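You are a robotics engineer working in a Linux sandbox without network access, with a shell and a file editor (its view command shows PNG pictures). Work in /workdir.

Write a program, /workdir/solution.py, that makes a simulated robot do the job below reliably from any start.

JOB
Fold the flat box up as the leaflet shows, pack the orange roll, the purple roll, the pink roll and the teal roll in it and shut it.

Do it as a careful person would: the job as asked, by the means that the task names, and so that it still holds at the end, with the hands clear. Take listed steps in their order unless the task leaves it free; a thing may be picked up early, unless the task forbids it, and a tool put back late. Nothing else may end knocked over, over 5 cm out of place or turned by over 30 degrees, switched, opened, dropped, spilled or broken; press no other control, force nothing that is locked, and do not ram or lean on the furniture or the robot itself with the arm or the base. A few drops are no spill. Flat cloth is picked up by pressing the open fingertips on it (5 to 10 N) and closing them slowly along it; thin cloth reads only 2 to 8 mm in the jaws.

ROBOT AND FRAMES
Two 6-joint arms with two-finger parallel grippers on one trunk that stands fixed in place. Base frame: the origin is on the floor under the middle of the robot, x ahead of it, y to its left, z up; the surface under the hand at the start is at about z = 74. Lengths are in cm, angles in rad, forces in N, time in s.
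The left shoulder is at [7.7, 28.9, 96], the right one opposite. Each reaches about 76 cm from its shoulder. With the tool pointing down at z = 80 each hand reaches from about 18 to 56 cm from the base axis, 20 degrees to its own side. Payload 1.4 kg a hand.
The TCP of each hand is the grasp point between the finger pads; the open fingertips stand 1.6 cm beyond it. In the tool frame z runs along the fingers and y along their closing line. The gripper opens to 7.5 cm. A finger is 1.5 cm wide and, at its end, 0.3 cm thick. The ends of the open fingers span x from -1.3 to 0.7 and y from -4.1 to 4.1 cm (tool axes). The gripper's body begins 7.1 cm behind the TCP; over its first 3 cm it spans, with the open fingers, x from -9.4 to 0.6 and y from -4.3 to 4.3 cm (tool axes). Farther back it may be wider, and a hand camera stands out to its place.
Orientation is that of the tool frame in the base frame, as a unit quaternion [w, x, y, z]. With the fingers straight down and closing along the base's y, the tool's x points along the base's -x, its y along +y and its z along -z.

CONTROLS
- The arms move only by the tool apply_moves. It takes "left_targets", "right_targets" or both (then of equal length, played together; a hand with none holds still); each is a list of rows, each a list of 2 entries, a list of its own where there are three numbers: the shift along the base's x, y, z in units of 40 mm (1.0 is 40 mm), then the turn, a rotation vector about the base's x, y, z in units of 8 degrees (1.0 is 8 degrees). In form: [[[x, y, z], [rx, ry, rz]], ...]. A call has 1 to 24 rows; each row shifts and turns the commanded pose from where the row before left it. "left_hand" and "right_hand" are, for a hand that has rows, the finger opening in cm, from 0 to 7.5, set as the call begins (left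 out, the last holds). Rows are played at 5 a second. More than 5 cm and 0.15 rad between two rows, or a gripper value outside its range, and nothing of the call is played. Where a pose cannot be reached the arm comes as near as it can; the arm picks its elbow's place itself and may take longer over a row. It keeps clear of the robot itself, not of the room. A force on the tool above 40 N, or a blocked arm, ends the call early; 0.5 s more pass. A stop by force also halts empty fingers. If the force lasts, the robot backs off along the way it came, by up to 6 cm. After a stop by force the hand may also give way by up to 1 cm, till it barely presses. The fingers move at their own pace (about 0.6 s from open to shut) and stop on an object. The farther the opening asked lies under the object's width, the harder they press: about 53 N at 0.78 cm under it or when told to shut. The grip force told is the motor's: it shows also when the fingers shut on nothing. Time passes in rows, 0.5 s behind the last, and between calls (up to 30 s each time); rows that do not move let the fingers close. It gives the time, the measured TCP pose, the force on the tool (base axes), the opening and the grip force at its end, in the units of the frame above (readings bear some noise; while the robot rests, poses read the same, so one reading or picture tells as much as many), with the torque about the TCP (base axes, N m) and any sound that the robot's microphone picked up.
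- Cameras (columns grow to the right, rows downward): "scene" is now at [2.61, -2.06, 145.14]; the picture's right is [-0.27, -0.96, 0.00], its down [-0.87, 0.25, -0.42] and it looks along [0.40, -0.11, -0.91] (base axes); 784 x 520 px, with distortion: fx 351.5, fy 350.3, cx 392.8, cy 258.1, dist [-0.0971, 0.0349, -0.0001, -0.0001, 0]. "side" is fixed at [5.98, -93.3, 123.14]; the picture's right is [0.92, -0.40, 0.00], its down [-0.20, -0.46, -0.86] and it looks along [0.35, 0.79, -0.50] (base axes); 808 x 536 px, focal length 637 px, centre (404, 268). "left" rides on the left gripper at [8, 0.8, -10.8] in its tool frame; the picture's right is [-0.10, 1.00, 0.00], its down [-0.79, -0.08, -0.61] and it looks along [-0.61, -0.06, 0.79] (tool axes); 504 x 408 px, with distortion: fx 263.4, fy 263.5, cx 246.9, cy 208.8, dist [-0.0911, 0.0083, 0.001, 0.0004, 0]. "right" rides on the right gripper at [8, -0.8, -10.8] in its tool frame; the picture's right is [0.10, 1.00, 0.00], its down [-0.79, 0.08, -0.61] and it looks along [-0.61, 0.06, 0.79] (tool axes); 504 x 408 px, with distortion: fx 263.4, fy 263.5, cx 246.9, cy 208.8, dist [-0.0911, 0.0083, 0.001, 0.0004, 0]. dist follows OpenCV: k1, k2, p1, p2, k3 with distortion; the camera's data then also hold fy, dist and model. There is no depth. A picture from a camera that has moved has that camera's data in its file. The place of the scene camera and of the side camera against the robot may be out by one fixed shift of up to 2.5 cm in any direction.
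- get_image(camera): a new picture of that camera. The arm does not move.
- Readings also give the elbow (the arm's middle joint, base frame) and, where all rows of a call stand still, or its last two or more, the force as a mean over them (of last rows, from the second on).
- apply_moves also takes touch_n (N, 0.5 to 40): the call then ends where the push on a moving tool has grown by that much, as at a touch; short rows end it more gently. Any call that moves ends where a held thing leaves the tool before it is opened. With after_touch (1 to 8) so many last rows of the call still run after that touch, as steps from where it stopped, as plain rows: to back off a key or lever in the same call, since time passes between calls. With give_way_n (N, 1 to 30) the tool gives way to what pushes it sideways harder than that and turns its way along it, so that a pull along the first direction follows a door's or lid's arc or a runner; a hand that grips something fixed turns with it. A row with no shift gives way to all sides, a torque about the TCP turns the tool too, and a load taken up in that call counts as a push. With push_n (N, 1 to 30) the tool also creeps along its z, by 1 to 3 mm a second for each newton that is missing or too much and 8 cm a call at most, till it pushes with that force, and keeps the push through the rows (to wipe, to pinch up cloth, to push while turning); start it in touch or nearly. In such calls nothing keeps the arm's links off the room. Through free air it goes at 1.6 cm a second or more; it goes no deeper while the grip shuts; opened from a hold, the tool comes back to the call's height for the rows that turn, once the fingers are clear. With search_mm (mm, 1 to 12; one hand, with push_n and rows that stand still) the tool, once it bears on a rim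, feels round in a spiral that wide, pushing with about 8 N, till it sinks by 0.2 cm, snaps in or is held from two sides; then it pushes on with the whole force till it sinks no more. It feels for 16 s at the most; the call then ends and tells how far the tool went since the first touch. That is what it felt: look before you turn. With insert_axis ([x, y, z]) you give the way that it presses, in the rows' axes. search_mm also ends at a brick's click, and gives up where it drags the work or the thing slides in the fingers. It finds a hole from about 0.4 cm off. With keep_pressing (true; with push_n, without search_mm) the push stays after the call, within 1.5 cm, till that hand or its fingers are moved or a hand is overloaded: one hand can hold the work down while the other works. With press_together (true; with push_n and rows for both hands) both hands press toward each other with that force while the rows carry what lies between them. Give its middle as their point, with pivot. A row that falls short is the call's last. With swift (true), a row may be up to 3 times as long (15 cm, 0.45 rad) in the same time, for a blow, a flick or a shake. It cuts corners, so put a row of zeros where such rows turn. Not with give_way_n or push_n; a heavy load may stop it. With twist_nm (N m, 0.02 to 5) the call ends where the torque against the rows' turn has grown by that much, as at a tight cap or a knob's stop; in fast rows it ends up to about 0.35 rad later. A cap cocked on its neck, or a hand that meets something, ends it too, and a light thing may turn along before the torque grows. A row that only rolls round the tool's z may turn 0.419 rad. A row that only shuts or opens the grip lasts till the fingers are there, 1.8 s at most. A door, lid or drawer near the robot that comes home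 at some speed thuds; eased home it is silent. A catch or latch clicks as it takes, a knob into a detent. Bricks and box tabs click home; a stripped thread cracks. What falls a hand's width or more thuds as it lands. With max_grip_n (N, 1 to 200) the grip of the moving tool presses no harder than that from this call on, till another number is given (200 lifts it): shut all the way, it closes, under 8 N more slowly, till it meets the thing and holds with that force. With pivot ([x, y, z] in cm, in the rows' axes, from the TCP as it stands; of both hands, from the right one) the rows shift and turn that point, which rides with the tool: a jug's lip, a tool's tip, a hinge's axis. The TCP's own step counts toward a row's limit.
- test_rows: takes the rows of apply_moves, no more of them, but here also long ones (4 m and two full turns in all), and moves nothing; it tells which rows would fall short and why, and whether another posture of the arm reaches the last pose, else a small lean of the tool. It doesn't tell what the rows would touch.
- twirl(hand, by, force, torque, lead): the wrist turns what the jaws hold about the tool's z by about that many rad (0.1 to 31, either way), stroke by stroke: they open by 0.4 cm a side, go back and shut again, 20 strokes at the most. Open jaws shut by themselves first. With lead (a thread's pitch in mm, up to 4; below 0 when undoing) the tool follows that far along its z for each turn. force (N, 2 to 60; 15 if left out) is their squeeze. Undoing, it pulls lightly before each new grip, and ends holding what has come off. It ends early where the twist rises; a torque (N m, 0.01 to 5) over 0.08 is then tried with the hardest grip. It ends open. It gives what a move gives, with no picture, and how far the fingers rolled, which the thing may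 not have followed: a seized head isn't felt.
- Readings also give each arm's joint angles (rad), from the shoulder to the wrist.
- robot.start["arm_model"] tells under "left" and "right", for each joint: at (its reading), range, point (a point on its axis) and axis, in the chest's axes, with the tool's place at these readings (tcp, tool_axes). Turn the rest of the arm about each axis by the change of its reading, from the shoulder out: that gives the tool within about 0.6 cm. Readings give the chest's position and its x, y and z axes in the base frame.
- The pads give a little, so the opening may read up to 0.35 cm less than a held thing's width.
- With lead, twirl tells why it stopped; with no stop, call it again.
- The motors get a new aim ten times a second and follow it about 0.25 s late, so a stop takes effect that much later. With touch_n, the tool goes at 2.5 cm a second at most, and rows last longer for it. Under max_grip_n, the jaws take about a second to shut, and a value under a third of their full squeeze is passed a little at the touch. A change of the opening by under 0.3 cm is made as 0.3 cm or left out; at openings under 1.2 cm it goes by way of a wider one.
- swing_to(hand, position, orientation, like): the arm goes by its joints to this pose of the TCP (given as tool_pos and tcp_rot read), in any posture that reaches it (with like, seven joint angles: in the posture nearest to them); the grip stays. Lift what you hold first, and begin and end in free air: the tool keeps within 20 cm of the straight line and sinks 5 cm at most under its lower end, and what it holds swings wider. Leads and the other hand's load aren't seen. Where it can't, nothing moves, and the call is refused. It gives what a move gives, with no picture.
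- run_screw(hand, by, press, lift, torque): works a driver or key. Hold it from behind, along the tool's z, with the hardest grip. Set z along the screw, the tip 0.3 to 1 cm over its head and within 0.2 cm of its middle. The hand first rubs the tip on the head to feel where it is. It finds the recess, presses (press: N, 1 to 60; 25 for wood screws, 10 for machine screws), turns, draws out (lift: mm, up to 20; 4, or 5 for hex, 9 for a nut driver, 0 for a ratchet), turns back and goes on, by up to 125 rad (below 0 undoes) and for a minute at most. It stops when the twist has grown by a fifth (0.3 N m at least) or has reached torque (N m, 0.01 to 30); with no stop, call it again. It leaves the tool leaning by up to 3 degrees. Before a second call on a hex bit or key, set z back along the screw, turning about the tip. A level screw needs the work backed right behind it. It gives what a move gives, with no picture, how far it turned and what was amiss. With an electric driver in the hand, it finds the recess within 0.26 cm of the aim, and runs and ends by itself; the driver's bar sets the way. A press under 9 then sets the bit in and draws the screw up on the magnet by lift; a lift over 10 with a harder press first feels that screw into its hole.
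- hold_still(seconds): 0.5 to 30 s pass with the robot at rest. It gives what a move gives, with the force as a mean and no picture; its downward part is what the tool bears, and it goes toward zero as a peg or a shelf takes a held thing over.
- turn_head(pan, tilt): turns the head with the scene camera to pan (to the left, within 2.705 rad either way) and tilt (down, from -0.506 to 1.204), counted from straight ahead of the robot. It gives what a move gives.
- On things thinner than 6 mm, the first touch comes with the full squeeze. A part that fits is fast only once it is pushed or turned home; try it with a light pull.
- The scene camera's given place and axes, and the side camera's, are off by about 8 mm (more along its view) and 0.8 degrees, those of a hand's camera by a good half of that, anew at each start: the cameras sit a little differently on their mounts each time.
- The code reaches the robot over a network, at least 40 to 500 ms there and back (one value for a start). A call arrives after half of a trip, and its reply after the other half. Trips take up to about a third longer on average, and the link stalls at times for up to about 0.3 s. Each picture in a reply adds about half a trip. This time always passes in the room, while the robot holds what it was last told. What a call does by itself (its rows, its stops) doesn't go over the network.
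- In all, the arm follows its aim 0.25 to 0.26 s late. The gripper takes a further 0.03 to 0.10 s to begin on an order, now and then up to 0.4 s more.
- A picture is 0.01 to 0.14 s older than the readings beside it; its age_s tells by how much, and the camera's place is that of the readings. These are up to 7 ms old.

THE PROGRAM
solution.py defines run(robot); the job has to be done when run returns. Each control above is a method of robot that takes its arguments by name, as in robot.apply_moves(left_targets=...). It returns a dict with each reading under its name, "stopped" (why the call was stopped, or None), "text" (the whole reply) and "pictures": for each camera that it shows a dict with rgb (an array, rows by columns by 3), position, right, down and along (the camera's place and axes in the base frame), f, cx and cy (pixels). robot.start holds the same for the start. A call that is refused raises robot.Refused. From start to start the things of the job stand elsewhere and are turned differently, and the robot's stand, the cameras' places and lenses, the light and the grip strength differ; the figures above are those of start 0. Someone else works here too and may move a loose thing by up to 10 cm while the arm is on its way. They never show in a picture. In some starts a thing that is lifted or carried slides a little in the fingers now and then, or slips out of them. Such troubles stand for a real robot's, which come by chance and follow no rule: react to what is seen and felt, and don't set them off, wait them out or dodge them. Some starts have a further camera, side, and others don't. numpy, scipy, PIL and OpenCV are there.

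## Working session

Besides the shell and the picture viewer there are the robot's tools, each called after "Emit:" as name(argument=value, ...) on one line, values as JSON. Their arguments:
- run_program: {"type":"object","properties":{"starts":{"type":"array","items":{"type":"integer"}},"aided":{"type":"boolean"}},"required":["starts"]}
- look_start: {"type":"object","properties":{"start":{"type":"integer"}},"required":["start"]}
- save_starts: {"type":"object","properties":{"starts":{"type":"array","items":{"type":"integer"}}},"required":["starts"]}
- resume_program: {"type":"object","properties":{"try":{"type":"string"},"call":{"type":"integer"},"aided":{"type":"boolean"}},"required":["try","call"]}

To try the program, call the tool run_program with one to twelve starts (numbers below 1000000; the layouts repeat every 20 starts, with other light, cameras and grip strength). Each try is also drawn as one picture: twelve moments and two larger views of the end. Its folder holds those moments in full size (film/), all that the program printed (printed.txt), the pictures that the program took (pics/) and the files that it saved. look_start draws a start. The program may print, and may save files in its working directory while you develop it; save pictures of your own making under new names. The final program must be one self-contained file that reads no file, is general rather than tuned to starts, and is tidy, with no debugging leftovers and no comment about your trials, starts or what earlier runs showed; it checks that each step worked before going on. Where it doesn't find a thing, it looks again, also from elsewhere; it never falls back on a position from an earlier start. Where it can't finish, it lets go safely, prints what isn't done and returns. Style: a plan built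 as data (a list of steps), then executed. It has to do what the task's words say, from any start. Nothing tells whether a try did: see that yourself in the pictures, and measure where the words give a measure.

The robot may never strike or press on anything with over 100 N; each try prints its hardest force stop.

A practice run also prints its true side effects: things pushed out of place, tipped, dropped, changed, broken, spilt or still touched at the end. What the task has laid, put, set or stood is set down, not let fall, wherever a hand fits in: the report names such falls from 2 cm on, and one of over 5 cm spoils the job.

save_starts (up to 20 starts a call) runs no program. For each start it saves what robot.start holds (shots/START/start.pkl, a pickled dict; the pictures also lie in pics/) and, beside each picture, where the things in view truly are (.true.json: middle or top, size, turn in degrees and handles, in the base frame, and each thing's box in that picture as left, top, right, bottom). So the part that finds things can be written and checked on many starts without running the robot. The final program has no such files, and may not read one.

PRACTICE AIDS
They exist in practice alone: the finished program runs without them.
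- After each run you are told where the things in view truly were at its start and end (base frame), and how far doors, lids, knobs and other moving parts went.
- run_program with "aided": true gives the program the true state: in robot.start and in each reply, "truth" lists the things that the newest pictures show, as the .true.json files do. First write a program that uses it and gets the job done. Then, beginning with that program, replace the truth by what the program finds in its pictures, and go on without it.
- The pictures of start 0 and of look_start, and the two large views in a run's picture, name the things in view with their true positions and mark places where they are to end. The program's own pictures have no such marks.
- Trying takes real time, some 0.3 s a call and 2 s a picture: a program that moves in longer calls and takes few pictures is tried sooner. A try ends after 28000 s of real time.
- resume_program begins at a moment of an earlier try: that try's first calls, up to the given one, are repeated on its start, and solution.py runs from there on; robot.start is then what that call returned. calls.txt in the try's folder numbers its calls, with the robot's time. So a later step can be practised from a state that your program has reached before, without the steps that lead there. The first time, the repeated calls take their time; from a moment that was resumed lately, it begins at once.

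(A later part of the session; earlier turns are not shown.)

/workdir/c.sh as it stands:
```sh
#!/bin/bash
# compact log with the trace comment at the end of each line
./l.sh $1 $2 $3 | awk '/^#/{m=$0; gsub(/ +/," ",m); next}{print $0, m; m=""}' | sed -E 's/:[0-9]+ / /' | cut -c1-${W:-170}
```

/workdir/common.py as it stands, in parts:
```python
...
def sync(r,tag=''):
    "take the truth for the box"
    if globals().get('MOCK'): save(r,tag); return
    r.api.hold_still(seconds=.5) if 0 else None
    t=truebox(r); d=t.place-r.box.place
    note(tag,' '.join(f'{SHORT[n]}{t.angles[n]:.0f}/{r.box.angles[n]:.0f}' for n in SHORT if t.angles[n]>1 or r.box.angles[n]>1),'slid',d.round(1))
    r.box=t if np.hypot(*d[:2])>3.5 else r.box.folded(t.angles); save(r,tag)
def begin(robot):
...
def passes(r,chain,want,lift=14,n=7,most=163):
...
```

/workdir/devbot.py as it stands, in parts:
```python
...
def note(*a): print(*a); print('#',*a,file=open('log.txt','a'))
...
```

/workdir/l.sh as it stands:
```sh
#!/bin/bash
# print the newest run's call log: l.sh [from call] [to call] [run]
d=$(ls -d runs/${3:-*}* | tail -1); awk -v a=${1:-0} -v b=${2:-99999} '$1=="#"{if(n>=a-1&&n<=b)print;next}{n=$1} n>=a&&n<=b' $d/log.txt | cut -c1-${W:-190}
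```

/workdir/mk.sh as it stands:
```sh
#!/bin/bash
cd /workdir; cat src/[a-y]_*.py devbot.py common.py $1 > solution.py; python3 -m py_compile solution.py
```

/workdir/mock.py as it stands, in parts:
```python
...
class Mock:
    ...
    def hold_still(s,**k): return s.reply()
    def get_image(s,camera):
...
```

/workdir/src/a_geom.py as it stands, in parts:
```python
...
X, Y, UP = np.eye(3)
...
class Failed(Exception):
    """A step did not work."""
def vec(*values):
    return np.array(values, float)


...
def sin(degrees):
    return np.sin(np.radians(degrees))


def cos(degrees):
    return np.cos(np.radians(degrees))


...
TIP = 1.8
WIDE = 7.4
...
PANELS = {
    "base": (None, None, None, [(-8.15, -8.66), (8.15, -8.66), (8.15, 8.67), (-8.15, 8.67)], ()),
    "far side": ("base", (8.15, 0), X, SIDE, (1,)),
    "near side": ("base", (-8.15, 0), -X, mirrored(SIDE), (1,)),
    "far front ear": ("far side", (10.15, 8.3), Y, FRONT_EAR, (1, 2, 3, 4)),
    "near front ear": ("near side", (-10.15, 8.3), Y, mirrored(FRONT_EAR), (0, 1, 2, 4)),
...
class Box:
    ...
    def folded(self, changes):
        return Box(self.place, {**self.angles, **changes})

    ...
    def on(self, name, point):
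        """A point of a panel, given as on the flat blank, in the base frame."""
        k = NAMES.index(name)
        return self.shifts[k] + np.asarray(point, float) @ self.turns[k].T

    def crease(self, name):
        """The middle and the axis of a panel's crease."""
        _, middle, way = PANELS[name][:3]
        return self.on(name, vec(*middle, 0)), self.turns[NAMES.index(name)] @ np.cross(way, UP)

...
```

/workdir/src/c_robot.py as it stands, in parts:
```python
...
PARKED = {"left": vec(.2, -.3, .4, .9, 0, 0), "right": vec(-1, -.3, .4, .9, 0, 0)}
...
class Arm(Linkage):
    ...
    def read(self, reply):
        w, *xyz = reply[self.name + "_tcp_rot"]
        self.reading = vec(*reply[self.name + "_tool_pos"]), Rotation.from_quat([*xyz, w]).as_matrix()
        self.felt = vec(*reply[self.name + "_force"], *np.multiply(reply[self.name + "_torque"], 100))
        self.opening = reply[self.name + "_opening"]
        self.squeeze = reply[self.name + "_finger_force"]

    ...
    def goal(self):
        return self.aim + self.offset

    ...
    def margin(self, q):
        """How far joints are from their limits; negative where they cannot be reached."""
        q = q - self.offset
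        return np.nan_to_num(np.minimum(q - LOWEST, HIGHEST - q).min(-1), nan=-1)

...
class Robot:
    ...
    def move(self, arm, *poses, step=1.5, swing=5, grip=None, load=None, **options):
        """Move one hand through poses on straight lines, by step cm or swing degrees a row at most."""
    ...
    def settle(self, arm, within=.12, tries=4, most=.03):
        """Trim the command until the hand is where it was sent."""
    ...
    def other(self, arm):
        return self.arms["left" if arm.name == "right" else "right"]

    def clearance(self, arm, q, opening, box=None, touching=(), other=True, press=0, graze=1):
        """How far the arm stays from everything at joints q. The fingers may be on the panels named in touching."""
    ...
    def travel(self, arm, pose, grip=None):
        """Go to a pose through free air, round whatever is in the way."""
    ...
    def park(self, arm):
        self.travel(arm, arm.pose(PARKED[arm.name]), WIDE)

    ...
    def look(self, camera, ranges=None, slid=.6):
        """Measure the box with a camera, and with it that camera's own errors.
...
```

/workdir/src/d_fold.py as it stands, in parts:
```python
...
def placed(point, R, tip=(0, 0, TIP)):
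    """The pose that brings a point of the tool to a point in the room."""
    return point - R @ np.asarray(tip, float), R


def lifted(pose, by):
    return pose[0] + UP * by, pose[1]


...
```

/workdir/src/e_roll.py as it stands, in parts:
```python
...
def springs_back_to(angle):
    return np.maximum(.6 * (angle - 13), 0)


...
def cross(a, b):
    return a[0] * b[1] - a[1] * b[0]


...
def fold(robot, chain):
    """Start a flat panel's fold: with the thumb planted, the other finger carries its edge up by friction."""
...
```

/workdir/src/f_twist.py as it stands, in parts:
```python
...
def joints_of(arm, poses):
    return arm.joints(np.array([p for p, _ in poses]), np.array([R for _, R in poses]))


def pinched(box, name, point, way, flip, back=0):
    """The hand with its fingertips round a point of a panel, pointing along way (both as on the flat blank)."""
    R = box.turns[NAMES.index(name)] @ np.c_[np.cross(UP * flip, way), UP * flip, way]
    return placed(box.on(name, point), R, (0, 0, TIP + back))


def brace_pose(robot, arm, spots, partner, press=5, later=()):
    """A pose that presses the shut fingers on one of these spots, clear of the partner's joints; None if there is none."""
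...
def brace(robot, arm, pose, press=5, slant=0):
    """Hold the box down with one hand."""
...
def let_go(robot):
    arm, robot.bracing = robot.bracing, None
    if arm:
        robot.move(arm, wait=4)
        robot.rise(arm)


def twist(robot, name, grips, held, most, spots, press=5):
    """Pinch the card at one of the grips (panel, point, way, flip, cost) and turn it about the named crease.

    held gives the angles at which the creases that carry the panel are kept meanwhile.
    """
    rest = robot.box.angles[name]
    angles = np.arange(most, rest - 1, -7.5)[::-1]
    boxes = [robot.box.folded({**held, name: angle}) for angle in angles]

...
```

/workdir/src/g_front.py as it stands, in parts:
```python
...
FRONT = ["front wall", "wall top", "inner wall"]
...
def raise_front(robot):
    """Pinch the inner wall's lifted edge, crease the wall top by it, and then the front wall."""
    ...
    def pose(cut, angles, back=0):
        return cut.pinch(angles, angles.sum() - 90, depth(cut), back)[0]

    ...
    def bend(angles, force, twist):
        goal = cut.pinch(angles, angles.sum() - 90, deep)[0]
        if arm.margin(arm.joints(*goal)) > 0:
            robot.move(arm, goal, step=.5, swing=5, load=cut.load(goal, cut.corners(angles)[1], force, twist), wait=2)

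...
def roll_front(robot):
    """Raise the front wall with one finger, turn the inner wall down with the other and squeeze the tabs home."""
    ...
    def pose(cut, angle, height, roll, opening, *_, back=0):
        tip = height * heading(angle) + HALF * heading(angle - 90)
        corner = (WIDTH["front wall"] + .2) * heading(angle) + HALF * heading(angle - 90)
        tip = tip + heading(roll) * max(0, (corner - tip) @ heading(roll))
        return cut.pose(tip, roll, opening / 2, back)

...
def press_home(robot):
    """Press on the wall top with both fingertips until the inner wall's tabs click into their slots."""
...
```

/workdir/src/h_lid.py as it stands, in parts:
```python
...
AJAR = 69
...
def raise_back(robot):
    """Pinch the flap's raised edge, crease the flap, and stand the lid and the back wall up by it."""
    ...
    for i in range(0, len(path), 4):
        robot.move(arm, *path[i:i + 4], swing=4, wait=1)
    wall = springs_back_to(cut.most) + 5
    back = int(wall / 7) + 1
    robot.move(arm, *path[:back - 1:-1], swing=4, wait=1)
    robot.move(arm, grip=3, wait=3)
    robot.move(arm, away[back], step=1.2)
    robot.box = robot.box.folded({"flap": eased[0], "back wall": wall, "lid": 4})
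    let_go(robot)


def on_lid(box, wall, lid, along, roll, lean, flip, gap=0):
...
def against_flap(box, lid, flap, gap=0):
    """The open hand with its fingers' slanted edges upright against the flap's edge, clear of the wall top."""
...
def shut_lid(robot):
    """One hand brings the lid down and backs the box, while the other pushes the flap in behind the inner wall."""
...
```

```bash
cd /workdir && W=150 ./c.sh 810 904 081 | awk '$0 !~ /land|settle/'; ls runs/081_start18 runs/081_start18/pics
```

```text
810 brace L3 e0.1,-0.5,0.3 r-1,-1,0 F3,-4,5 T-9,-5,-3 o0.0g41 d7/0.21/0.13 |  
811 brace L2 e0.3,-0.6,0.6 r-1,-1,0 F4,-4,7 T-4,-2,-3 o0.0g41 d10/0.29/0.17 |  
812 brace L1 e0.4,-0.7,0.7 r-2,-1,0 F5,-4,9 T-5,-3,-4 o0.0g41 d10/0.29/0.18 |  
813 travel R14 e-0.4,-0.2,-0.1 r-1,0,-1 F-4,2,0 T-9,4,-2 o5.9g0 |  
815 take_edge R6 e-0.4,-0.1,-0.2 r-1,0,-1 F0,-1,2 T-3,4,7 o3.5g0 |  
821 take_edge R5 e-0.1,0.7,0.6 r2,0,-1 F-2,0,4 T20,-16,19 o0.2g59 | flap61 
822 take_edge R4 e0.1,0.4,0.0 r1,0,-1 F2,-2,2 T22,-7,11 o0.2g59 | flap64 
823 take_edge R4 e0.1,-0.1,-0.5 r0,-1,0 F2,-3,0 T16,-7,4 o0.2g59 | flap66 
824 steer R4 e0.3,-0.1,-0.5 r0,-1,0 F2,-2,1 T17,-59,5 o0.2g59 | flap82 
825 steer R6 e0.2,0.2,-0.4 r0,-1,0 F2,-2,0 T14,-20,10 o0.2g59 | flap98 
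826 steer R4 e0.0,0.1,-0.1 r0,0,0 F-2,3,0 T5,-7,-1 o0.2g59 | lid1 flap84 B36.2,-18.0,-6.0 
827 steer R4 e-0.2,0.1,-0.1 r0,0,0 F-3,3,1 T0,-2,4 o0.2g59 | flap70 
828 steer R4 e-0.2,0.1,-0.2 r-1,1,-1 F-2,3,0 T-3,11,17 o0.2g59 | flap57 
829 raise_back R8 e0.2,0.1,-0.1 r0,0,0 F2,-2,0 T3,-25,11 o0.2g58 | bw14 lid12 flap53 B36.2,-17.9,-7.0 
830 raise_back R9 e0.2,0.8,-0.5 r1,0,0 F-3,0,-3 T11,-37,30 o0.2g58 | bw24 lid38 flap48 B36.2,-17.9,-6.0 
831 raise_back R5 e-0.1,1.1,-0.9 r2,0,0 F-4,-2,-4 T17,-23,28 o0.2g59 | fbe81 bw28 lid52 flap45 B36.1,-17.8,-7.0 
832 raise_back R8 e-0.2,0.5,-0.4 r1,0,-1 F1,1,1 T0,-27,-8 o0.2g59 | bw20 lid32 flap50 B36.0,-17.7,-8.0 
833 raise_back R4 e-0.3,0.5,-0.4 r1,1,-1 F1,0,0 T4,2,3 o3.0g0 | bw5 
834 recover L3 e-0.5,0.2,-0.1 r1,1,0 F-4,3,9 T-2,4,1 o0.0g0 |  
835 recover L2 e-0.5,0.1,0.1 r0,2,0 F-4,5,15 T-6,7,2 o0.0g0 d11/0.29/0.13 |  
836 recover L1 e-0.3,-0.2,0.5 r0,1,0 F-3,3,18 T-2,7,3 o0.0g0 d11/0.28/0.12 |  
837 raise_back R4 e0.0,0.1,0.0 r0,0,0 F1,1,-2 T6,2,-5 o3.0g0 |  
838 raise_back R4 e0.3,-0.1,0.1 r0,-1,-1 F-1,-1,-2 T7,-1,3 o3.0g0 |  
839 let_go L5 e-0.2,0.1,0.1 r1,1,0 F-1,1,3 T-1,5,3 o0.0g0 |  
840 rise L5 e0.1,0.4,-0.7 r1,0,0 F0,-1,-2 T-5,3,-3 o0.0g0 |  
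841 travel L9 e-0.2,0.7,-1.0 r2,0,0 F3,-2,-2 T6,0,-1 o0.0g0 | lid16 # brace left [-0. 8.3 4.2] [ 0.1 -0.7 -0.7]
849 brace L3 e-0.2,0.3,0.0 r-1,0,-1 F3,-1,6 T-12,-5,-5 o0.0g0 |  
850 brace L3 e-0.2,0.2,0.1 r-1,1,-1 F3,-1,9 T-15,-2,-10 o0.0g0 |  
851 travel R24 e-0.3,-0.1,9.0 r-3,-2,-1 F-3,3,-1 T4,7,-3 o7.4g0 d10/0.10/0.21 |  
852 travel R6 e-0.1,0.0,0.0 r0,0,-1 F0,-1,1 T5,-3,3 o7.4g0 |  
854 shut_lid R6 e-0.2,0.0,0.0 r0,1,0 F0,-1,2 T-1,4,3 o7.4g0 | lid19 
855 shut_lid R5 e0.0,-0.5,-0.3 r-1,0,0 F2,-4,-2 T-7,-4,4 o7.4g0 | lid23 
856 shut_lid R11 e0.1,-0.4,-0.3 r-1,0,0 F1,-3,-1 T-5,-3,4 o7.4g0 | bw17 lid34 
857 shut_lid R10 e0.2,-0.6,-0.2 r-1,0,0 F3,-3,0 T-5,2,3 o7.4g0 | bw24 lid49 
858 shut_lid R9 e0.1,-0.3,-0.1 r-1,0,-1 F2,-2,1 T3,-1,3 o7.4g0 | lid72 
859 shut_lid R9 e-0.2,0.0,0.5 r1,1,0 F2,-4,4 T17,4,7 o7.4g0 | nbe115 bw34 lid84 
860 shut_lid R10 e-0.4,0.7,0.2 r2,1,0 F0,1,3 T10,8,1 o7.4g0 | fbe156 nbe153 bw31 lid101 fwg102 nwg104 B36.3,-17.2,-9.0 
861 shut_lid R3 e-0.4,0.8,0.3 r1,1,0 F0,0,3 T13,9,-4 o7.4g0 | fbe159 nbe156 lid104 
862 shut_lid R3 e-0.5,0.7,0.1 r1,1,0 F0,0,4 T4,5,-5 o7.4g1 | fbe162 nbe158 bw28 lid108 
863 shut_lid R2 e-0.6,0.7,0.1 r1,2,0 F0,-1,4 T4,5,-3 o7.4g0 | fbe163 nbe160 bw27 lid110 
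864 shut_lid R2 e-0.6,0.7,0.1 r1,2,0 F-1,-1,2 T6,1,3 o7.4g1 | lid112 
865 shut_lid R2 e-0.6,0.5,0.0 r1,2,0 F0,-1,3 T9,1,3 o7.4g0 | fbe164 nbe162 lid113 
866 shut_lid R2 e-0.7,0.4,0.0 r1,2,0 F-1,-1,3 T10,4,3 o7.4g0 | bw26 lid115 
867 shut_lid R2 e-0.6,0.5,-0.1 r1,1,0 F1,-1,4 T9,2,5 o7.4g0 | fbe166 nbe164 lid117 
868 shut_lid R2 e-0.6,0.4,-0.1 r1,2,0 F1,0,3 T11,5,4 o7.4g0 | nbe165 lid119 
869 shut_lid R4 e-0.7,-0.3,-0.6 r-1,2,0 F2,-2,0 T8,0,5 o7.4g0 | fbe169 nbe167 lid123 B36.3,-15.9,-9.0 
870 shut_lid R4 e-0.6,-0.2,-0.6 r-1,2,0 F3,-3,0 T-2,2,5 o7.4g0 |  
871 shut_lid R3 e-0.6,-0.2,-0.6 r-1,2,0 F2,-2,1 T8,0,7 o7.4g0 |  
872 let_go L5 e-1.7,2.7,-3.2 r6,5,1 F0,2,-2 T13,0,0 o0.0g0 | fbe170 nbe170 lid126 nwg103 B36.3,-16.4,-9.0 
873 rise L5 e0.3,0.8,-0.6 r1,0,0 F-1,0,-2 T0,-8,0 o0.0g0 | fbe171 nbe171 bw23 lid129 fwg100 nwg100 B36.6,-16.8,-10.0 
874 travel L24 e-8.6,-6.4,32.0 r-25,-1,15 F-3,1,-3 T-8,-2,0 o7.4g0 d35/0.49/0.65 |  
875 travel L15 e-0.4,0.6,-0.8 r0,-1,1 F0,0,1 T5,3,5 o7.4g0 |  
877 tuck_flap L4 e-0.2,0.6,-0.6 r0,-1,1 F-4,3,0 T-6,2,0 o7.4g0 |  # tuck 69 39
882 both L4 e-0.8,-0.5,-0.5 r-1,0,0 F-3,3,1 T3,0,-2 o7.4g0 R4 e-0.7,0.0,-0.5 r-1,1,0 F-1,-1,-1 T0,-5,1 o7.4g0 | nbe170 lid126 B36.6,-15.9,-11.0 # 69 3
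883 both L4 e-0.4,-1.5,0.1 r-3,-1,-1 F-3,2,1 T11,-4,5 o7.4g0 R4 e-0.8,0.6,-0.2 r0,1,0 F-1,0,-1 T-5,0,3 o7.4g0 | fbe170 nbe169 lid123 B36.7,-15.2, # 69
884 both L4 e-0.2,-2.6,0.8 r-5,-2,-2 F-3,3,0 T7,1,-2 o7.4g0 R4 e-1.0,1.2,0.1 r2,2,1 F-2,-1,-1 T-9,-1,4 o7.4g0 | fbe168 nbe168 lid120 B36.7,-14.4, # 69
885 both L4 e-0.5,-2.3,0.6 r-5,-1,-2 F-4,6,1 T1,-3,-10 o7.4g0 R4 e-0.9,1.3,0.1 r2,2,1 F-1,-2,1 T0,2,2 o7.4g0 | bw21 flap65 B36.7,-14.3,-11.0 # 69 86 6
886 both L4 e-0.6,-2.4,0.7 r-5,-1,-3 F-4,8,1 T0,-4,-16 o7.4g0 R4 e-0.9,1.5,0.3 r3,2,1 F-1,-5,1 T3,0,5 o7.3g0 | nbe165 bw15 lid121 flap94 B36.9,-1 # 69
887 both L4 e-0.2,-2.9,1.0 r-5,-2,-3 F3,1,-2 T1,-5,-1 o7.4g0 R4 e-1.1,2.2,0.5 r5,2,1 F0,-5,3 T29,-8,7 o7.4g0 | bw13 lid123 flap111 B36.8,-12.6,-1 # 72
888 both L4 e-0.3,-2.5,0.4 r-4,-2,-3 F4,0,-3 T3,-6,5 o7.4g0 R4 e-1.1,2.3,0.5 r6,2,1 F-1,-5,2 T28,-9,8 o7.4g0 | nbe167 lid126 flap110 # 75 102 8
889 both L4 e-0.3,-2.1,0.0 r-3,-2,-2 F6,2,-4 T-1,-1,2 o7.4g1 R4 e-1.2,2.5,0.5 r6,3,1 F-1,-5,4 T29,-5,6 o7.4g0 | nbe168 bw11 lid129 flap108 # 78 102 8
890 both L4 e-0.3,-2.0,-0.1 r-3,-2,-2 F5,2,-4 T-2,-19,-8 o7.4g0 R4 e-1.1,2.3,0.8 r7,3,1 F-1,-6,7 T43,-13,11 o7.4g0 |  # 82 102 8
891 both L4 e-0.4,-1.9,-0.2 r-3,-2,-2 F3,3,-5 T-10,-12,-11 o7.4g0 R4 e-1.1,2.9,1.1 r9,3,1 F-2,-7,10 T57,-8,13 o7.4g0 | flap119 B36.9,-11.6,-12.0 # 85 
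892 both L4 e-0.2,-1.2,-0.4 r-3,-2,-1 F5,-1,-2 T-6,-4,-5 o7.4g0 R4 e-0.8,2.5,0.8 r6,2,1 F-1,1,7 T40,-3,4 o7.4g1 | nbe169 bw14 flap97 B36.9,-12.0, # 85
893 both L4 e-0.4,-0.2,-0.8 r-1,0,0 F4,-3,-2 T-2,-2,1 o7.4g0 R4 e-0.3,-0.1,-0.1 r-2,1,-1 F-1,0,2 T9,-2,-1 o7.4g0 | fbe171 nbe170 bw18 flap65 B36. # 85
894 both L4 e-0.5,-0.3,-0.8 r-1,0,0 F3,-3,-1 T0,-4,5 o7.4g0 R4 e-0.3,0.1,-0.1 r1,1,0 F-2,0,9 T44,-3,10 o7.4g1 | fbe172 nbe172 bw26 # 91 90 0
895 both L4 e-0.5,-0.3,-0.8 r-1,0,0 F3,-2,-2 T0,-2,1 o7.4g0 R4 e-0.2,0.2,0.0 r1,1,-1 F-1,-1,14 T65,-2,5 o7.4g1 |  # 91 90 0
896 both L4 e-0.5,-0.3,-0.8 r-1,0,0 F3,-3,-2 T-1,-3,2 o7.4g0 R4 e-0.1,0.3,0.2 r1,1,-1 F-2,1,20 T87,-16,7 o7.4g3 |  # 91 90 0
898 tuck_flap R5 e-0.4,0.2,-0.1 r1,2,-1 F-2,-1,4 T22,0,4 o7.4g0 | bw28 fwg101 
899 rise R8 e0.3,0.0,0.0 r0,-1,-1 F0,0,-2 T-1,-3,-1 o7.4g0 | nbe103 lid82 fwg92 nwg96 B38.3,-9.2,-11.0 
901 travel R24 e1.3,0.6,-0.4 r1,0,2 F0,1,-1 T0,-6,-4 o7.4g0 | fbe103 bw17 lid80 
902 travel R3 e-0.2,-0.2,0.0 r0,0,-1 F0,0,-2 T-1,-8,-2 o7.4g0 |  
runs/081_start18:
calls.txt
film
film.png
fit_876.png
log.txt
look_814.pkl
look_853.pkl
look_876.pkl
pics
printed.txt
solution.py
state.pkl

runs/081_start18/pics:
889_right.json
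889_right.png
929_right.json
929_right.png
952_left.json
952_left.png
974_scene.json
974_scene.png
980_scene.json
980_scene.png
```

View /workdir/runs/081_start18/film.png

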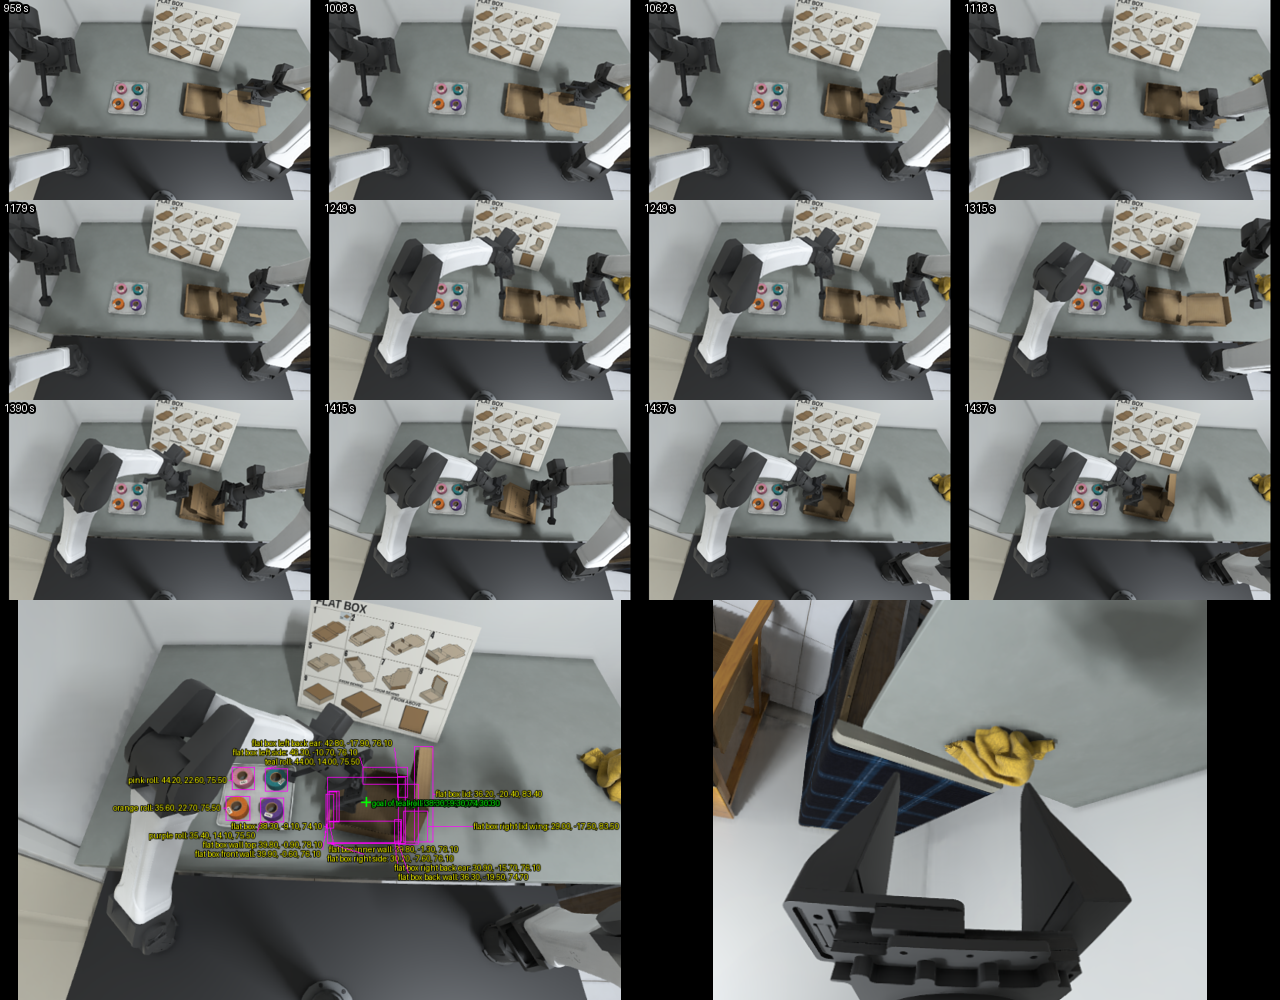

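```bash
cd /workdir
cat runs/068_start18/printed.txt | cut -c1-150 | head -24; W=140 ./c.sh 258 384 068 | grep -E "twist" | grep -E "e[0-9]{2,3} ?|fe[0-9]|be[0-9]" | awk '/[fb]e[0-9]/' | head -50
```

```text
twist far back ear right [ 10.5 -11.4   0. ] [-0.91  0.42  0.  ] 1 1.8333333333333333 [ -7.5 150. ]
brace left [-6.  15.5  0.3] [ 0.  -0.3 -1. ]
KEY 275 taken 
ear fs85/84 ns83/83 fbe80/82 slid [-0.5 -0.7 -2.9]
== ear: call 290
twist far front ear right [10.5 11.4  0. ] [-1.  0.  0.] -1 3.5 [ 15. 150.]
brace left [-6.  15.5  0.3] [ 0.4 -0.6 -0.7]
ear fs85/83 ns83/81 ffe75/78 fbe80/80 slid [-0.2 -0.8 -0.4]
== ear: call 323
twist near front ear right [-10.2  10.7   0. ] [0.97 0.26 0.  ] -1 1.5 [  0. 150.]
brace left [ 6.  15.5  0.3] [ 0.  -0.7 -0.7]
ear fs85/85 ns83/81 ffe75/74 nfe78/82 fbe80/80 wt0/1 slid [-0.7 -0.7 -2.9]
== ear: call 362
twist near back ear right [-10.2 -10.7   0. ] [ 1. -0.  0.] 1 0.0 [  0. 150.]
ear fs85/85 ns84/81 ffe75/75 nfe78/78 fbe80/80 nbe80/82 slid [-0.5 -0.5 -2.3]
== ear: call 382
== ears: call 384
thumb ['wall top', 'inner wall'] right -1.5 0 1 38.0 rest 1 inset 2.2 depth 0.0
pass fs85/83 ns84/82 ffe74/75 nfe78/78 fbe80/80 nbe80/80 wt5/4 iw-1/5 slid [-0.4 -1.5 -1.8]
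== pass: call 406
thumb ['wall top', 'inner wall'] right -1.5 0 1 38.0 rest 3 inset 2.2 depth 0.1
pass fs85/83 ns83/82 ffe74/75 nfe78/78 fbe80/80 nbe80/80 wt11/10 iw-1/7 slid [-0.4 -2.5 -1.9]
== pass: call 427
thumb ['wall top', 'inner wall'] right -1.5 0 1 38.0 rest 10 inset 2.2 depth 0.6
279 twist R6 e0.0,-0.2,0.1 r0,0,0 F4,-2,0 T6,8,7 o0.2g59 | fbe28 B38.8,-16.0,-9.0 
280 twist R6 e0.1,0.0,0.1 r0,0,0 F2,0,0 T1,1,6 o0.2g59 | fbe66 
281 twist R6 e0.1,0.0,0.1 r0,0,1 F-2,-1,0 T-2,-2,12 o0.2g59 | fbe104 B39.0,-15.9,-8.0 
282 twist R2 e0.0,0.0,0.1 r0,0,1 F-2,-2,1 T-8,-3,6 o0.2g59 | fbe111 B39.0,-15.9,-9.0 
283 twist R2 e0.1,0.0,0.1 r0,0,0 F-1,-1,0 T0,2,7 o0.2g59 | fbe119 B39.0,-15.9,-8.0 
284 twist R2 e-0.1,0.0,0.1 r0,0,1 F-4,-2,0 T2,3,8 o0.2g59 | fbe126 
285 twist R2 e0.0,0.0,0.1 r0,0,1 F-3,-2,0 T-2,1,11 o0.2g59 | fbe134 
286 twist R2 e0.0,0.0,0.1 r0,0,0 F-4,-2,1 T4,2,8 o0.2g59 | fbe142 
287 twist R2 e0.0,0.0,0.1 r0,0,0 F-3,-2,0 T2,2,6 o0.2g60 | fbe149 
288 twist R13 e-0.4,-0.1,-0.2 r0,1,0 F-1,-1,-2 T0,-2,-6 o0.2g58 | fs89 fbe82 B38.8,-15.9,-9.0 
289 twist R4 e-0.2,0.1,-0.1 r0,1,0 F-1,0,-2 T-4,1,-6 o3.0g0 | fs85 fbe80 
311 twist R8 e0.9,0.3,-0.1 r1,-1,0 F6,2,0 T-17,5,4 o0.2g58 | fs90 ffe14 fw-1 iw1 B39.4,-15.6,-8.0 
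312 twist R7 e0.4,0.2,0.0 r0,0,-1 F-3,-2,0 T-1,4,-4 o0.2g59 | ffe51 
313 twist R6 e0.3,0.2,0.1 r0,0,-1 F-4,-2,-1 T-7,1,-5 o0.2g60 | ffe89 
314 twist R2 e0.4,0.2,0.0 r0,0,0 F-2,-4,-1 T2,2,-3 o0.2g59 | ffe96 
315 twist R2 e0.3,0.1,0.0 r0,0,0 F-3,-4,0 T-2,0,-7 o0.2g59 | ffe104 
316 twist R2 e0.1,0.1,0.0 r0,0,0 F-5,-3,-1 T-4,-2,-3 o0.2g59 | ffe112 B39.1,-15.7,-9.0 
317 twist R2 e0.2,0.1,0.0 r0,0,0 F-5,-4,1 T7,-2,-7 o0.2g59 | ffe120 
318 twist R2 e0.3,0.2,0.0 r0,0,0 F-4,-3,0 T-4,-4,-7 o0.2g60 | ffe127 
319 twist R2 e0.2,0.2,0.0 r0,0,0 F-4,-2,-1 T6,-7,-8 o0.2g59 | ffe135 
320 twist R2 e0.5,1.0,-0.1 r2,-1,-4 F2,3,0 T-23,3,-59 o0.2g59 | ffe137 fw-4 iw2 B39.5,-15.5,-7.0 
321 twist R12 e0.1,0.0,-0.1 r0,0,0 F-4,-4,0 T2,1,4 o0.2g59 | fs89 ffe81 fw-2 iw1 
322 twist R4 e-0.1,-0.1,0.1 r0,1,0 F-5,-3,1 T0,-1,3 o3.0g0 | fs85 ffe75 
348 twist R7 e0.0,0.3,0.1 r0,0,1 F-1,-1,1 T7,3,6 o0.2g59 | nfe35 
349 twist R6 e0.0,0.4,0.1 r0,0,1 F0,-1,-1 T8,-1,6 o0.2g59 | nfe72 
350 twist R2 e0.0,0.5,0.0 r0,0,1 F0,0,-2 T11,-3,10 o0.2g58 | nfe80 
351 twist R2 e0.0,0.5,0.0 r0,0,1 F0,1,-3 T10,-1,7 o0.2g59 | nfe87 
352 twist R2 e0.0,0.5,0.0 r1,1,1 F-1,1,-3 T6,-1,5 o0.2g59 | nfe95 
353 twist R2 e0.0,0.5,0.0 r1,0,1 F0,1,-2 T12,1,10 o0.2g59 | nfe102 fw-1 B38.7,-15.1,-9.0 
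354 twist R2 e0.0,0.6,0.0 r1,0,1 F1,1,-2 T7,0,8 o0.2g59 | nfe110 
355 twist R2 e0.0,0.6,0.0 r1,0,0 F-1,1,-3 T16,0,6 o0.2g59 | nfe118 
356 twist R2 e0.0,0.5,0.0 r0,0,0 F-1,0,-2 T13,-1,5 o0.2g59 | nfe125 
357 twist R2 e-0.1,0.6,0.0 r1,0,0 F-2,1,-2 T12,1,10 o0.2g59 | nfe132 
358 twist R2 e0.0,0.5,0.0 r0,0,1 F0,1,-2 T8,-1,8 o0.2g59 | nfe140 B38.8,-15.1,-8.0 
359 twist R2 e-0.2,0.9,0.0 r1,1,3 F-1,1,-2 T-7,-5,50 o0.2g59 | nfe143 fw-2 B38.4,-14.9,-10.0 
360 twist R13 e0.4,0.5,-0.1 r1,-1,-2 F4,3,-2 T0,-6,-4 o0.2g60 | ns88 nfe84 B38.9,-15.2,-8.0 
361 twist R4 e0.1,0.4,-0.2 r1,0,-1 F3,2,-1 T2,-7,-3 o3.0g0 | ns83 nfe78 
367 twist R5 e-0.2,0.1,0.0 r0,0,0 F-3,0,0 T-1,-8,-4 o0.2g59 | ns90 nbe0 fw-1 
368 twist R7 e0.0,0.1,0.1 r0,0,0 F-3,-1,0 T-16,-2,-8 o0.2g59 | nbe37 B39.0,-15.2,-7.0 
369 twist R6 e0.1,0.2,0.1 r0,0,0 F-3,-1,1 T-8,-5,-6 o0.2g59 | nbe74 
370 twist R2 e0.1,0.2,0.1 r0,0,0 F-3,0,1 T-13,-4,-7 o0.2g59 | nbe82 
371 twist R2 e0.2,0.2,0.1 r0,0,0 F-2,0,0 T-16,-4,-7 o0.2g59 | nbe89 
372 twist R2 e0.1,0.2,0.2 r0,0,-1 F-3,0,1 T-16,-3,-10 o0.2g59 | ns89 nbe96 
373 twist R2 e0.0,0.2,0.1 r0,0,0 F-4,-2,0 T-7,-5,-7 o0.2g59 | nbe104 
374 twist R2 e0.1,0.2,0.2 r0,0,0 F-3,-2,0 T-22,-3,-9 o0.2g59 | nbe112 
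375 twist R2 e0.2,0.2,0.2 r0,0,0 F-2,0,1 T-20,-4,-6 o0.2g59 | nbe119 
376 twist R2 e0.5,0.5,0.0 r1,-1,0 F4,3,1 T-22,-2,-6 o0.2g59 | nbe126 
377 twist R2 e0.3,0.4,0.0 r0,-1,0 F2,1,1 T-16,-5,-3 o0.2g59 | nbe134 
378 twist R2 e0.3,0.5,0.0 r0,-1,0 F2,2,0 T-19,-3,-5 o0.2g59 | nbe142 fw-2 
379 twist R2 e0.4,0.5,0.0 r1,-1,0 F3,3,0 T-17,2,-8 o0.2g60 | nbe149 
```

```bash
cd /workdir && python3 - <<'E'
s=open('src/f_twist.py').read()
i=s.index('def twist(')
s=s[:i]+'''def ear_grips(name):
    """Ways to pinch an ear near its end (point, way, flip), each with the angle at which the inner finger meets the side."""
    side, end = np.sign(PANELS[name][1])
    out, depth = 4.05 if end > 0 else 3.65, 1.75
    for slant in (0, -12, 12, -25, -35):
        way = vec(-side * cos(slant), end * sin(slant), 0)
        for flip in (1, -1):
            edge_slant = slant + 45 * (np.cross(UP * flip, way)[1] * end > 0)
            room = out - .55 - depth * np.tan(np.radians(edge_slant))
            yield (vec(side * (12.07 - depth), end * (8.3 + out), 0), way, flip), min(180 - np.degrees(np.arctan2(.9, room)), 165)


def fold_ear(robot, name):
    """Pinch an ear from above and turn it until it nearly lies on its side wall; it springs back to about a right angle."""
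    rest, wall = robot.box.angles[name], PANELS[name][0]

    def turned(grip, angle):
        return pinched(robot.box.folded({wall: 90, name: angle}), name, *grip)

    def astride(grip, angle, back):
        return placed(robot.box.on(name, grip[0]), turned(grip, angle)[1], (0, 0, TIP + back))

    def span(arm, grip, most):
        angles = np.arange(most, rest - 1, -7.)[::-1]
        q = joints_of(arm, [turned(grip, angle) for angle in angles] + [astride(grip, angle, 6) for angle in angles[:5]])
        room = np.minimum(arm.margin(q) * 10 - .6, robot.clearance(arm, q, 3, None, [name, wall], False) - .5)
        for first in np.flatnonzero(np.minimum(room[:5], room[len(angles):]) > 0)[:1]:
            angles = angles[first:first + np.argmax(np.r_[room[first:len(angles)], -1] < 0)]
            if springs_back_to(angles[-1]) > max(rest + 2, 70):
                yield angles[-1] - first - 4 * abs(grip[1][1]) - 3 * (robot.bracing is arm), arm, grip, angles

    side = np.sign(PANELS[name][1][0])
    spots = [(-5 * side, -5), (-5 * side, 4), (-5 * side, -18)]
    if robot.box.angles["front wall"] < 5:
        spots = [(-6 * side, 15.5), (0, 15.5), (-6 * side, 11)] + spots
    options = [option for arm in robot.arms.values() for grip, most in ear_grips(name) for option in span(arm, grip, most)]
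    for _, arm, grip, angles in sorted(options, key=lambda option: -option[0])[:8]:
        poses = [astride(grip, angles[0], 6), astride(grip, 90, 5)] + [turned(grip, angle) for angle in angles[::-4]]
        hold = brace_pose(robot, robot.other(arm), spots, joints_of(arm, poses))
        if hold is not None:
            break
    else:
        raise Failed(f"no way to turn the {name}")
    note("ear", name, arm.name, *grip, angles[[0, -1]])
    brace(robot, robot.other(arm), hold)
    robot.travel(arm, astride(grip, angles[0], 6), 5.5)
    robot.look(arm.name)
    robot.move(arm, astride(grip, angles[0], 3), step=1, wait=1)
    robot.settle(arm, .25)
    robot.move(arm, astride(grip, angles[0], 0), step=.7, wait=1)
    robot.move(arm, turned(grip, angles[0]), step=.5, grip=0, squeeze=200, wait=4)
    if arm.opening < .08:
        raise Failed(f"the fingers missed the {name}")
    axis, done = robot.box.folded({wall: 90}).crease(name)[1], 1
    while done < len(angles) and arm.felt[3:] @ -axis < 25:
        stop = max(min(done + 7, len(angles) - 3), done + 1)
        robot.move(arm, *(turned(grip, angle) for angle in angles[done:stop]), swing=8, load=np.r_[0, 0, 0, 4 * axis], wait=1)
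        done = stop
    rest = max(rest, springs_back_to(angles[done - 1]))
    robot.box = robot.box.folded({name: rest})
    robot.move(arm, *(turned(grip, angle) for angle in np.linspace(angles[done - 1], rest, 11)), astride(grip, rest, 0), swing=8, wait=1)
    robot.move(arm, grip=3, wait=3)
    robot.move(arm, astride(grip, rest, 3.5), step=1.2)
'''
open('src/f_twist.py','w').write(s)
s=open('src/h_lid.py').read()
s=s.replace('''    let_go(robot)
    robot.travel(helper, against_flap(robot.box, AJAR, flap, 3.5), WIDE)
''','''    robot.bracing = None
    robot.move(helper, wait=3)
    p, R = helper.pose(helper.goal)
    ready = against_flap(robot.box, AJAR, flap, 3.5)
    robot.move(helper, (p + UP * 1.5 + robot.box.R[:, 1], R), (p + UP * 3 + 4 * robot.box.R[:, 1], R), step=1)
    robot.travel(helper, lifted(ready, 1), WIDE)
''')
open('src/h_lid.py','w').write(s)
E
cat > e33.py <<'E'
RESUME="079"
def run(robot):
    r,R,L=begin(robot)
    try:
        for n in ('far back ear','near back ear'): fold_ear(r,n); sync(r,'ear')
        raise_back(r); sync(r,'back')
        shut_lid(r); r.api.hold_still(seconds=10); r.park(R); r.api.get_image(camera='scene'); sync(r,'shut')
    except Failed as e: print('FAILED',e)
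E
sed -i 's/if arm.opening < .08:/if arm.opening < .08 and not globals().get("MOCK"):/' src/f_twist.py
./mk.sh e33.py && time python3 mock.py 18 801; grep -B2 -A4 "tuck_flap" /tmp/mock/log.txt | tail -22 | cut -c1-100
```

```text
FAILED no way to turn the far back ear
875 travel:748 L12 e0.0,0.0,0.0 r0,0,0 F0,0,0 T0,0,0 o7.4g0 | 
# tuck 68 60
877 tuck_flap:1536 L5 e0.0,0.0,0.0 r0,0,0 F0,0,0 T0,0,0 o7.4g0 | 
# 68 60 2
878 both:1545 L4 e0.0,0.0,0.0 r0,0,0 F0,0,0 T0,0,0 o7.4g0 R4 e0.0,0.0,0.0 r0,0,0 F0,0,0 T0,0,0 o7.4g
# 68 70 3.5
879 both:1545 L4 e0.0,0.0,0.0 r0,0,0 F0,0,0 T0,0,0 o7.4g0 R4 e0.0,0.0,0.0 r0,0,0 F0,0,0 T0,0,0 o7.4g
--
# 91 90 0
892 both:1545 L4 e0.0,0.0,0.0 r0,0,0 F0,0,0 T0,0,0 o7.4g0 R4 e0.0,0.0,0.0 r0,0,0 F0,0,0 T0,0,0 o7.4g
894 tuck_flap:1556 R5 e0.0,0.0,0.0 r0,0,0 F0,0,0 T0,0,0 o7.4g0 | 
895 rise:685 R8 e0.0,0.0,0.0 r0,0,0 F0,0,0 T0,0,0 o7.4g0 | 
897 travel:748 R24 e0.0,0.0,0.0 r0,0,0 F0,0,0 T0,0,0 o7.4g0 | 
898 travel:748 R3 e0.0,0.0,0.0 r0,0,0 F0,0,0 T0,0,0 o7.4g0 | 
real	0m2.431s
user	0m2.141s
sys	0m0.174s
```

```bash
cd /workdir && cat > e33t.py <<'E'
RESUME="079"
def run(robot):
    r,R,L=begin(robot)
    for name in ('far back ear','near back ear'):
      wall=PANELS[name][0]
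      for grip,most in ear_grips(name):
        A=np.linspace(80,most,5)
        q=joints_of(R,[pinched(r.box.folded({wall:90,name:a}),name,*grip) for a in A])
        print(name,grip[1],grip[2],round(most),R.margin(q).round(2),r.clearance(R,q,3,None,[name,wall],False).round(1))
E
./mk.sh e33t.py && python3 mock.py 18 801
```

```text
far back ear [-1. -0.  0.] 1 146 [0.74 0.74 0.74 0.74 0.75] [4.2 4.2 4.2 4.2 4.2]
far back ear [-1. -0.  0.] -1 164 [-1.08 -0.62 -0.19  0.22  0.59] [4.2 4.2 4.2 4.2 4.6]
far back ear [-0.98  0.21  0.  ] 1 155 [1.06 1.04 0.98 0.9  0.66] [4.2 4.2 4.2 4.2 4.4]
far back ear [-0.98  0.21  0.  ] -1 165 [-1.08 -0.57 -0.09  0.34  0.71] [3.6 3.5 4.2 4.2 4.3]
far back ear [-0.98 -0.21  0.  ] 1 114 [0.42 0.42 0.43 0.45 0.48] [4.2 4.2 4.2 4.2 4.2]
far back ear [-0.98 -0.21  0.  ] -1 162 [-1.08 -0.69 -0.3   0.08  0.45] [4.2 4.2 4.2 4.2 4.4]
far back ear [-0.91  0.42  0.  ] 1 160 [0.77 0.81 0.91 0.86 0.47] [4.1 4.1 4.1 4.1 4.7]
far back ear [-0.91  0.42  0.  ] -1 165 [-1.08 -0.53 -0.01  0.44  0.65] [1.3 1.3 2.6 2.8 1.9]
far back ear [-0.82  0.57  0.  ] 1 162 [0.58 0.63 0.79 0.76 0.32] [2.7 2.7 2.3 2.5 2.2]
far back ear [-0.82  0.57  0.  ] -1 165 [-1.08 -0.52  0.03  0.52  0.56] [-0.4 -0.2  0.5  0.8 -0.1]
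near back ear [ 1. -0.  0.] 1 164 [0.87 0.9  0.89 0.85 0.78] [4.2 4.2 4.2 4.2 4.6]
near back ear [ 1. -0.  0.] -1 146 [-0.59 -0.89 -0.98 -0.68 -0.38] [3.9 4.2 3.9 3.7 3.9]
near back ear [0.98 0.21 0.  ] 1 165 [0.68 0.65 0.66 0.71 0.79] [3.6 3.5 4.2 4.2 4.3]
near back ear [0.98 0.21 0.  ] -1 155 [-0.67 -0.96 -0.93 -0.64 -0.35] [4.2 4.2 4.2 4.2 4.4]
near back ear [ 0.98 -0.21  0.  ] 1 162 [0.66 0.67 0.66 0.65 0.62] [1.7 1.5 2.2 3.5 4.4]
near back ear [ 0.98 -0.21  0.  ] -1 114 [-0.51 -0.69 -0.87 -1.05 -0.93] [2.1 2.3 2.6 2.3 2.1]
near back ear [0.91 0.42 0.  ] 1 165 [0.42 0.37 0.39 0.46 0.58] [1.3 1.3 2.6 2.8 1.9]
near back ear [0.91 0.42 0.  ] -1 160 [-0.75 -0.99 -0.93 -0.69 -0.43] [4.1 4.1 4.1 4.1 4.7]
near back ear [0.82 0.57 0.  ] 1 165 [0.21 0.16 0.17 0.26 0.4 ] [-0.3 -0.2  0.5  0.8 -0.1]
near back ear [0.82 0.57 0.  ] -1 162 [-0.81 -1.02 -0.95 -0.74 -0.51] [2.7 2.7 2.3 2.5 2.2]
```

```bash
cd /workdir && python3 - <<'E'
s=open('src/f_twist.py').read()
s=s.replace('''        spots = [(-6 * side, 15.5), (0, 15.5), (-6 * side, 11)] + spots
''','''        spots = [(-6 * side, 15.5), (0, 15.5), (-6 * side, 11)] + spots
    else:
        spots = [(0, 8.3, 4.22), (-4 * side, 8.3, 4.22)]
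''')
open('src/f_twist.py','w').write(s)
E
./mk.sh e33.py && rm /tmp/mock/log.txt; time python3 mock.py 18 801; grep -B0 -A3 "tuck_flap" /tmp/mock/log.txt | head -12 | cut -c1-100
```

```text
FAILED no way to turn the far back ear
real	0m2.079s
user	0m2.125s
sys	0m0.057s
grep: /tmp/mock/log.txt: No such file or directory
```

```bash
cd /workdir && cat > e33t.py <<'E'
RESUME="079"
def run(robot):
    r,R,L=begin(robot)
    global brace_pose
    bp=brace_pose
    def f(robot,arm,spots,partner,*a):
        print(arm.name,spots,np.isnan(partner).any(), bp(robot,arm,spots,R.goal[None]) is None, bp(robot,arm,spots,PARKED['right'][None]) is None); return bp(robot,arm,spots,partner,*a)
    brace_pose=f
    try: fold_ear(r,'far back ear')
    except Failed as e: print(e)
E
./mk.sh e33t.py && python3 mock.py 18 801
```

```text
left [(0, 8.3, 4.22), (np.float64(-4.0), 8.3, 4.22)] False False False
left [(0, 8.3, 4.22), (np.float64(-4.0), 8.3, 4.22)] False False False
left [(0, 8.3, 4.22), (np.float64(-4.0), 8.3, 4.22)] False False False
no way to turn the far back ear
```

```bash
cd /workdir && python3 - <<'E'
s=open('src/f_twist.py').read()
s=s.replace('''    spots = [(-5 * side, -5), (-5 * side, 4), (-5 * side, -18)]
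    if robot.box.angles["front wall"] < 5:
        spots = [(-6 * side, 15.5), (0, 15.5), (-6 * side, 11)] + spots
    else:
        spots = [(0, 8.3, 4.22), (-4 * side, 8.3, 4.22)]
''','''    spots = [(-6 * side, 15.5), (0, 15.5), (-6 * side, 11), (-5 * side, -5), (-5 * side, -18)]
''')
open('src/f_twist.py','w').write(s)
E
cat e28.py e29.py e30.py | cut -c1-220; cat > e34.py <<'E'
RESUME="067"
def run(robot):
    r,R,L=begin(robot)
    try:
        for n in ('far back ear','far front ear','near front ear','near back ear'): fold_ear(r,n); sync(r,'ear')
        let_go(r); sync(r,'ears')
        for i in range(7):
            if sum(r.box.angles[c] for c in FRONT)>=15: break
            fold(r,FRONT[1:]); sync(r,'pass')
        raise_front(r); sync(r,'raised')
        roll_front(r); sync(r,'rolled')
        press_home(r); sync(r,'home')
        for n in ('far wing','near wing'): passes(r,[n],88,most=168)
        while r.box.angles['flap']<14: fold(r,['flap']); sync(r,'pass')
        raise_back(r); sync(r,'back')
    except Failed as e: print('FAILED',e)
E
./mk.sh e34.py; time python3 mock.py 18 258
```

```text
RESUME="059"
def run(robot):
    r,R,L=begin(robot)
    try:
        passes(r,['far side'],70)
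        passes(r,['near side'],70)
        for e in ('far back ear','far front ear','near front ear','near back ear'):
            fold_ear(r,e); sync(r,'ear')
        let_go(r); save(r,'ears')
        passes(r,['wall top','inner wall'],62)
    except Failed as e: print('FAILED',e)
RESUME="065"
def run(robot):
    r,R,L=begin(robot)
    try:
        if r.box.angles['front wall']<15:
            lift_front(r); sync(r,'lifted')
            if r.box.angles['front wall']<15: return
        roll_front(r); let_go(r); sync(r,'rolled')
    except Failed as e: print('FAILED',e)
RESUME="071"
def run(robot):
    r,R,L=begin(robot)
    try:
        if r.box.angles['front wall']<12:
            raise_front(r); sync(r,'lifted')
        roll_front(r); sync(r,'rolled'); r.api.get_image(camera='left')
    except Failed as e: print('FAILED',e)
ear far back ear right [ 10.32 -11.95   0.  ] [-0.82  0.57  0.  ] 1 [ -5.87 162.13]
brace left [-6.  15.5  0.3] [ 0.2 -0.2 -1. ]
== ear: call 284
ear far front ear right [10.32 12.35  0.  ] [-1.  0.  0.] -1 [ 12.78 152.78]
brace left [-6.  15.5  0.3] [ 0.  0. -1.]
== ear: call 312
ear near front ear left [-10.32  12.35   0.  ] [1. 0. 0.] -1 [ 18. 165.]
brace right [  5.  -18.    0.3] [ 0.  0. -1.]
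== ear: call 338
ear near back ear right [-10.32 -11.95   0.  ] [0.98 0.21 0.  ] 1 [ -3. 165.]
brace left [ 6.  15.5  0.3] [ 0.  -0.3 -1. ]
== ear: call 364
== ears: call 366
thumb ['wall top', 'inner wall'] right -1.5 0 1 38.0 rest 0 inset 2.2 depth 0.0
== pass: call 389
raise left -1.5 -20 1 30 1.7
brace right [ 0.  -6.   0.3] [ 0.3  0.7 -0.7]
== raised: call 426
roll left -1.5 0 1
== caged: call 445
== rolled: call 450
== home: call 470
thumb ['far wing'] right 0 0 1 38.0 rest 0 inset 3.5 depth 0.0
== pass: call 492
curl ['far wing'] right 0 -10 -1 (np.float64(-5.0), np.float64(60.0)) 1.5
== pass: call 513
thumb ['far wing'] right 0 0 1 38.0 rest 82 inset 4.6 depth 1.9
== pass: call 536
thumb ['near wing'] right 3 0 1 38.0 rest 0 inset 3.5 depth 0.0
== pass: call 558
curl ['near wing'] right 0 0 1 (np.float64(-10.0), np.float64(45.0)) 1.7
== pass: call 576
thumb ['near wing'] right 0 0 1 38.0 rest 73 inset 4.6 depth 1.9
== pass: call 596
thumb ['flap'] right 0 0 -1 38.0 rest 0 inset 3.5 depth 0.0
== pass: call 617
back right 0 20 -1 63 1.6
brace left [0.  1.  0.3] [ 0.4 -0.4 -0.8]
== back: call 652
real	0m41.490s
user	0m54.779s
sys	0m2.587s
```

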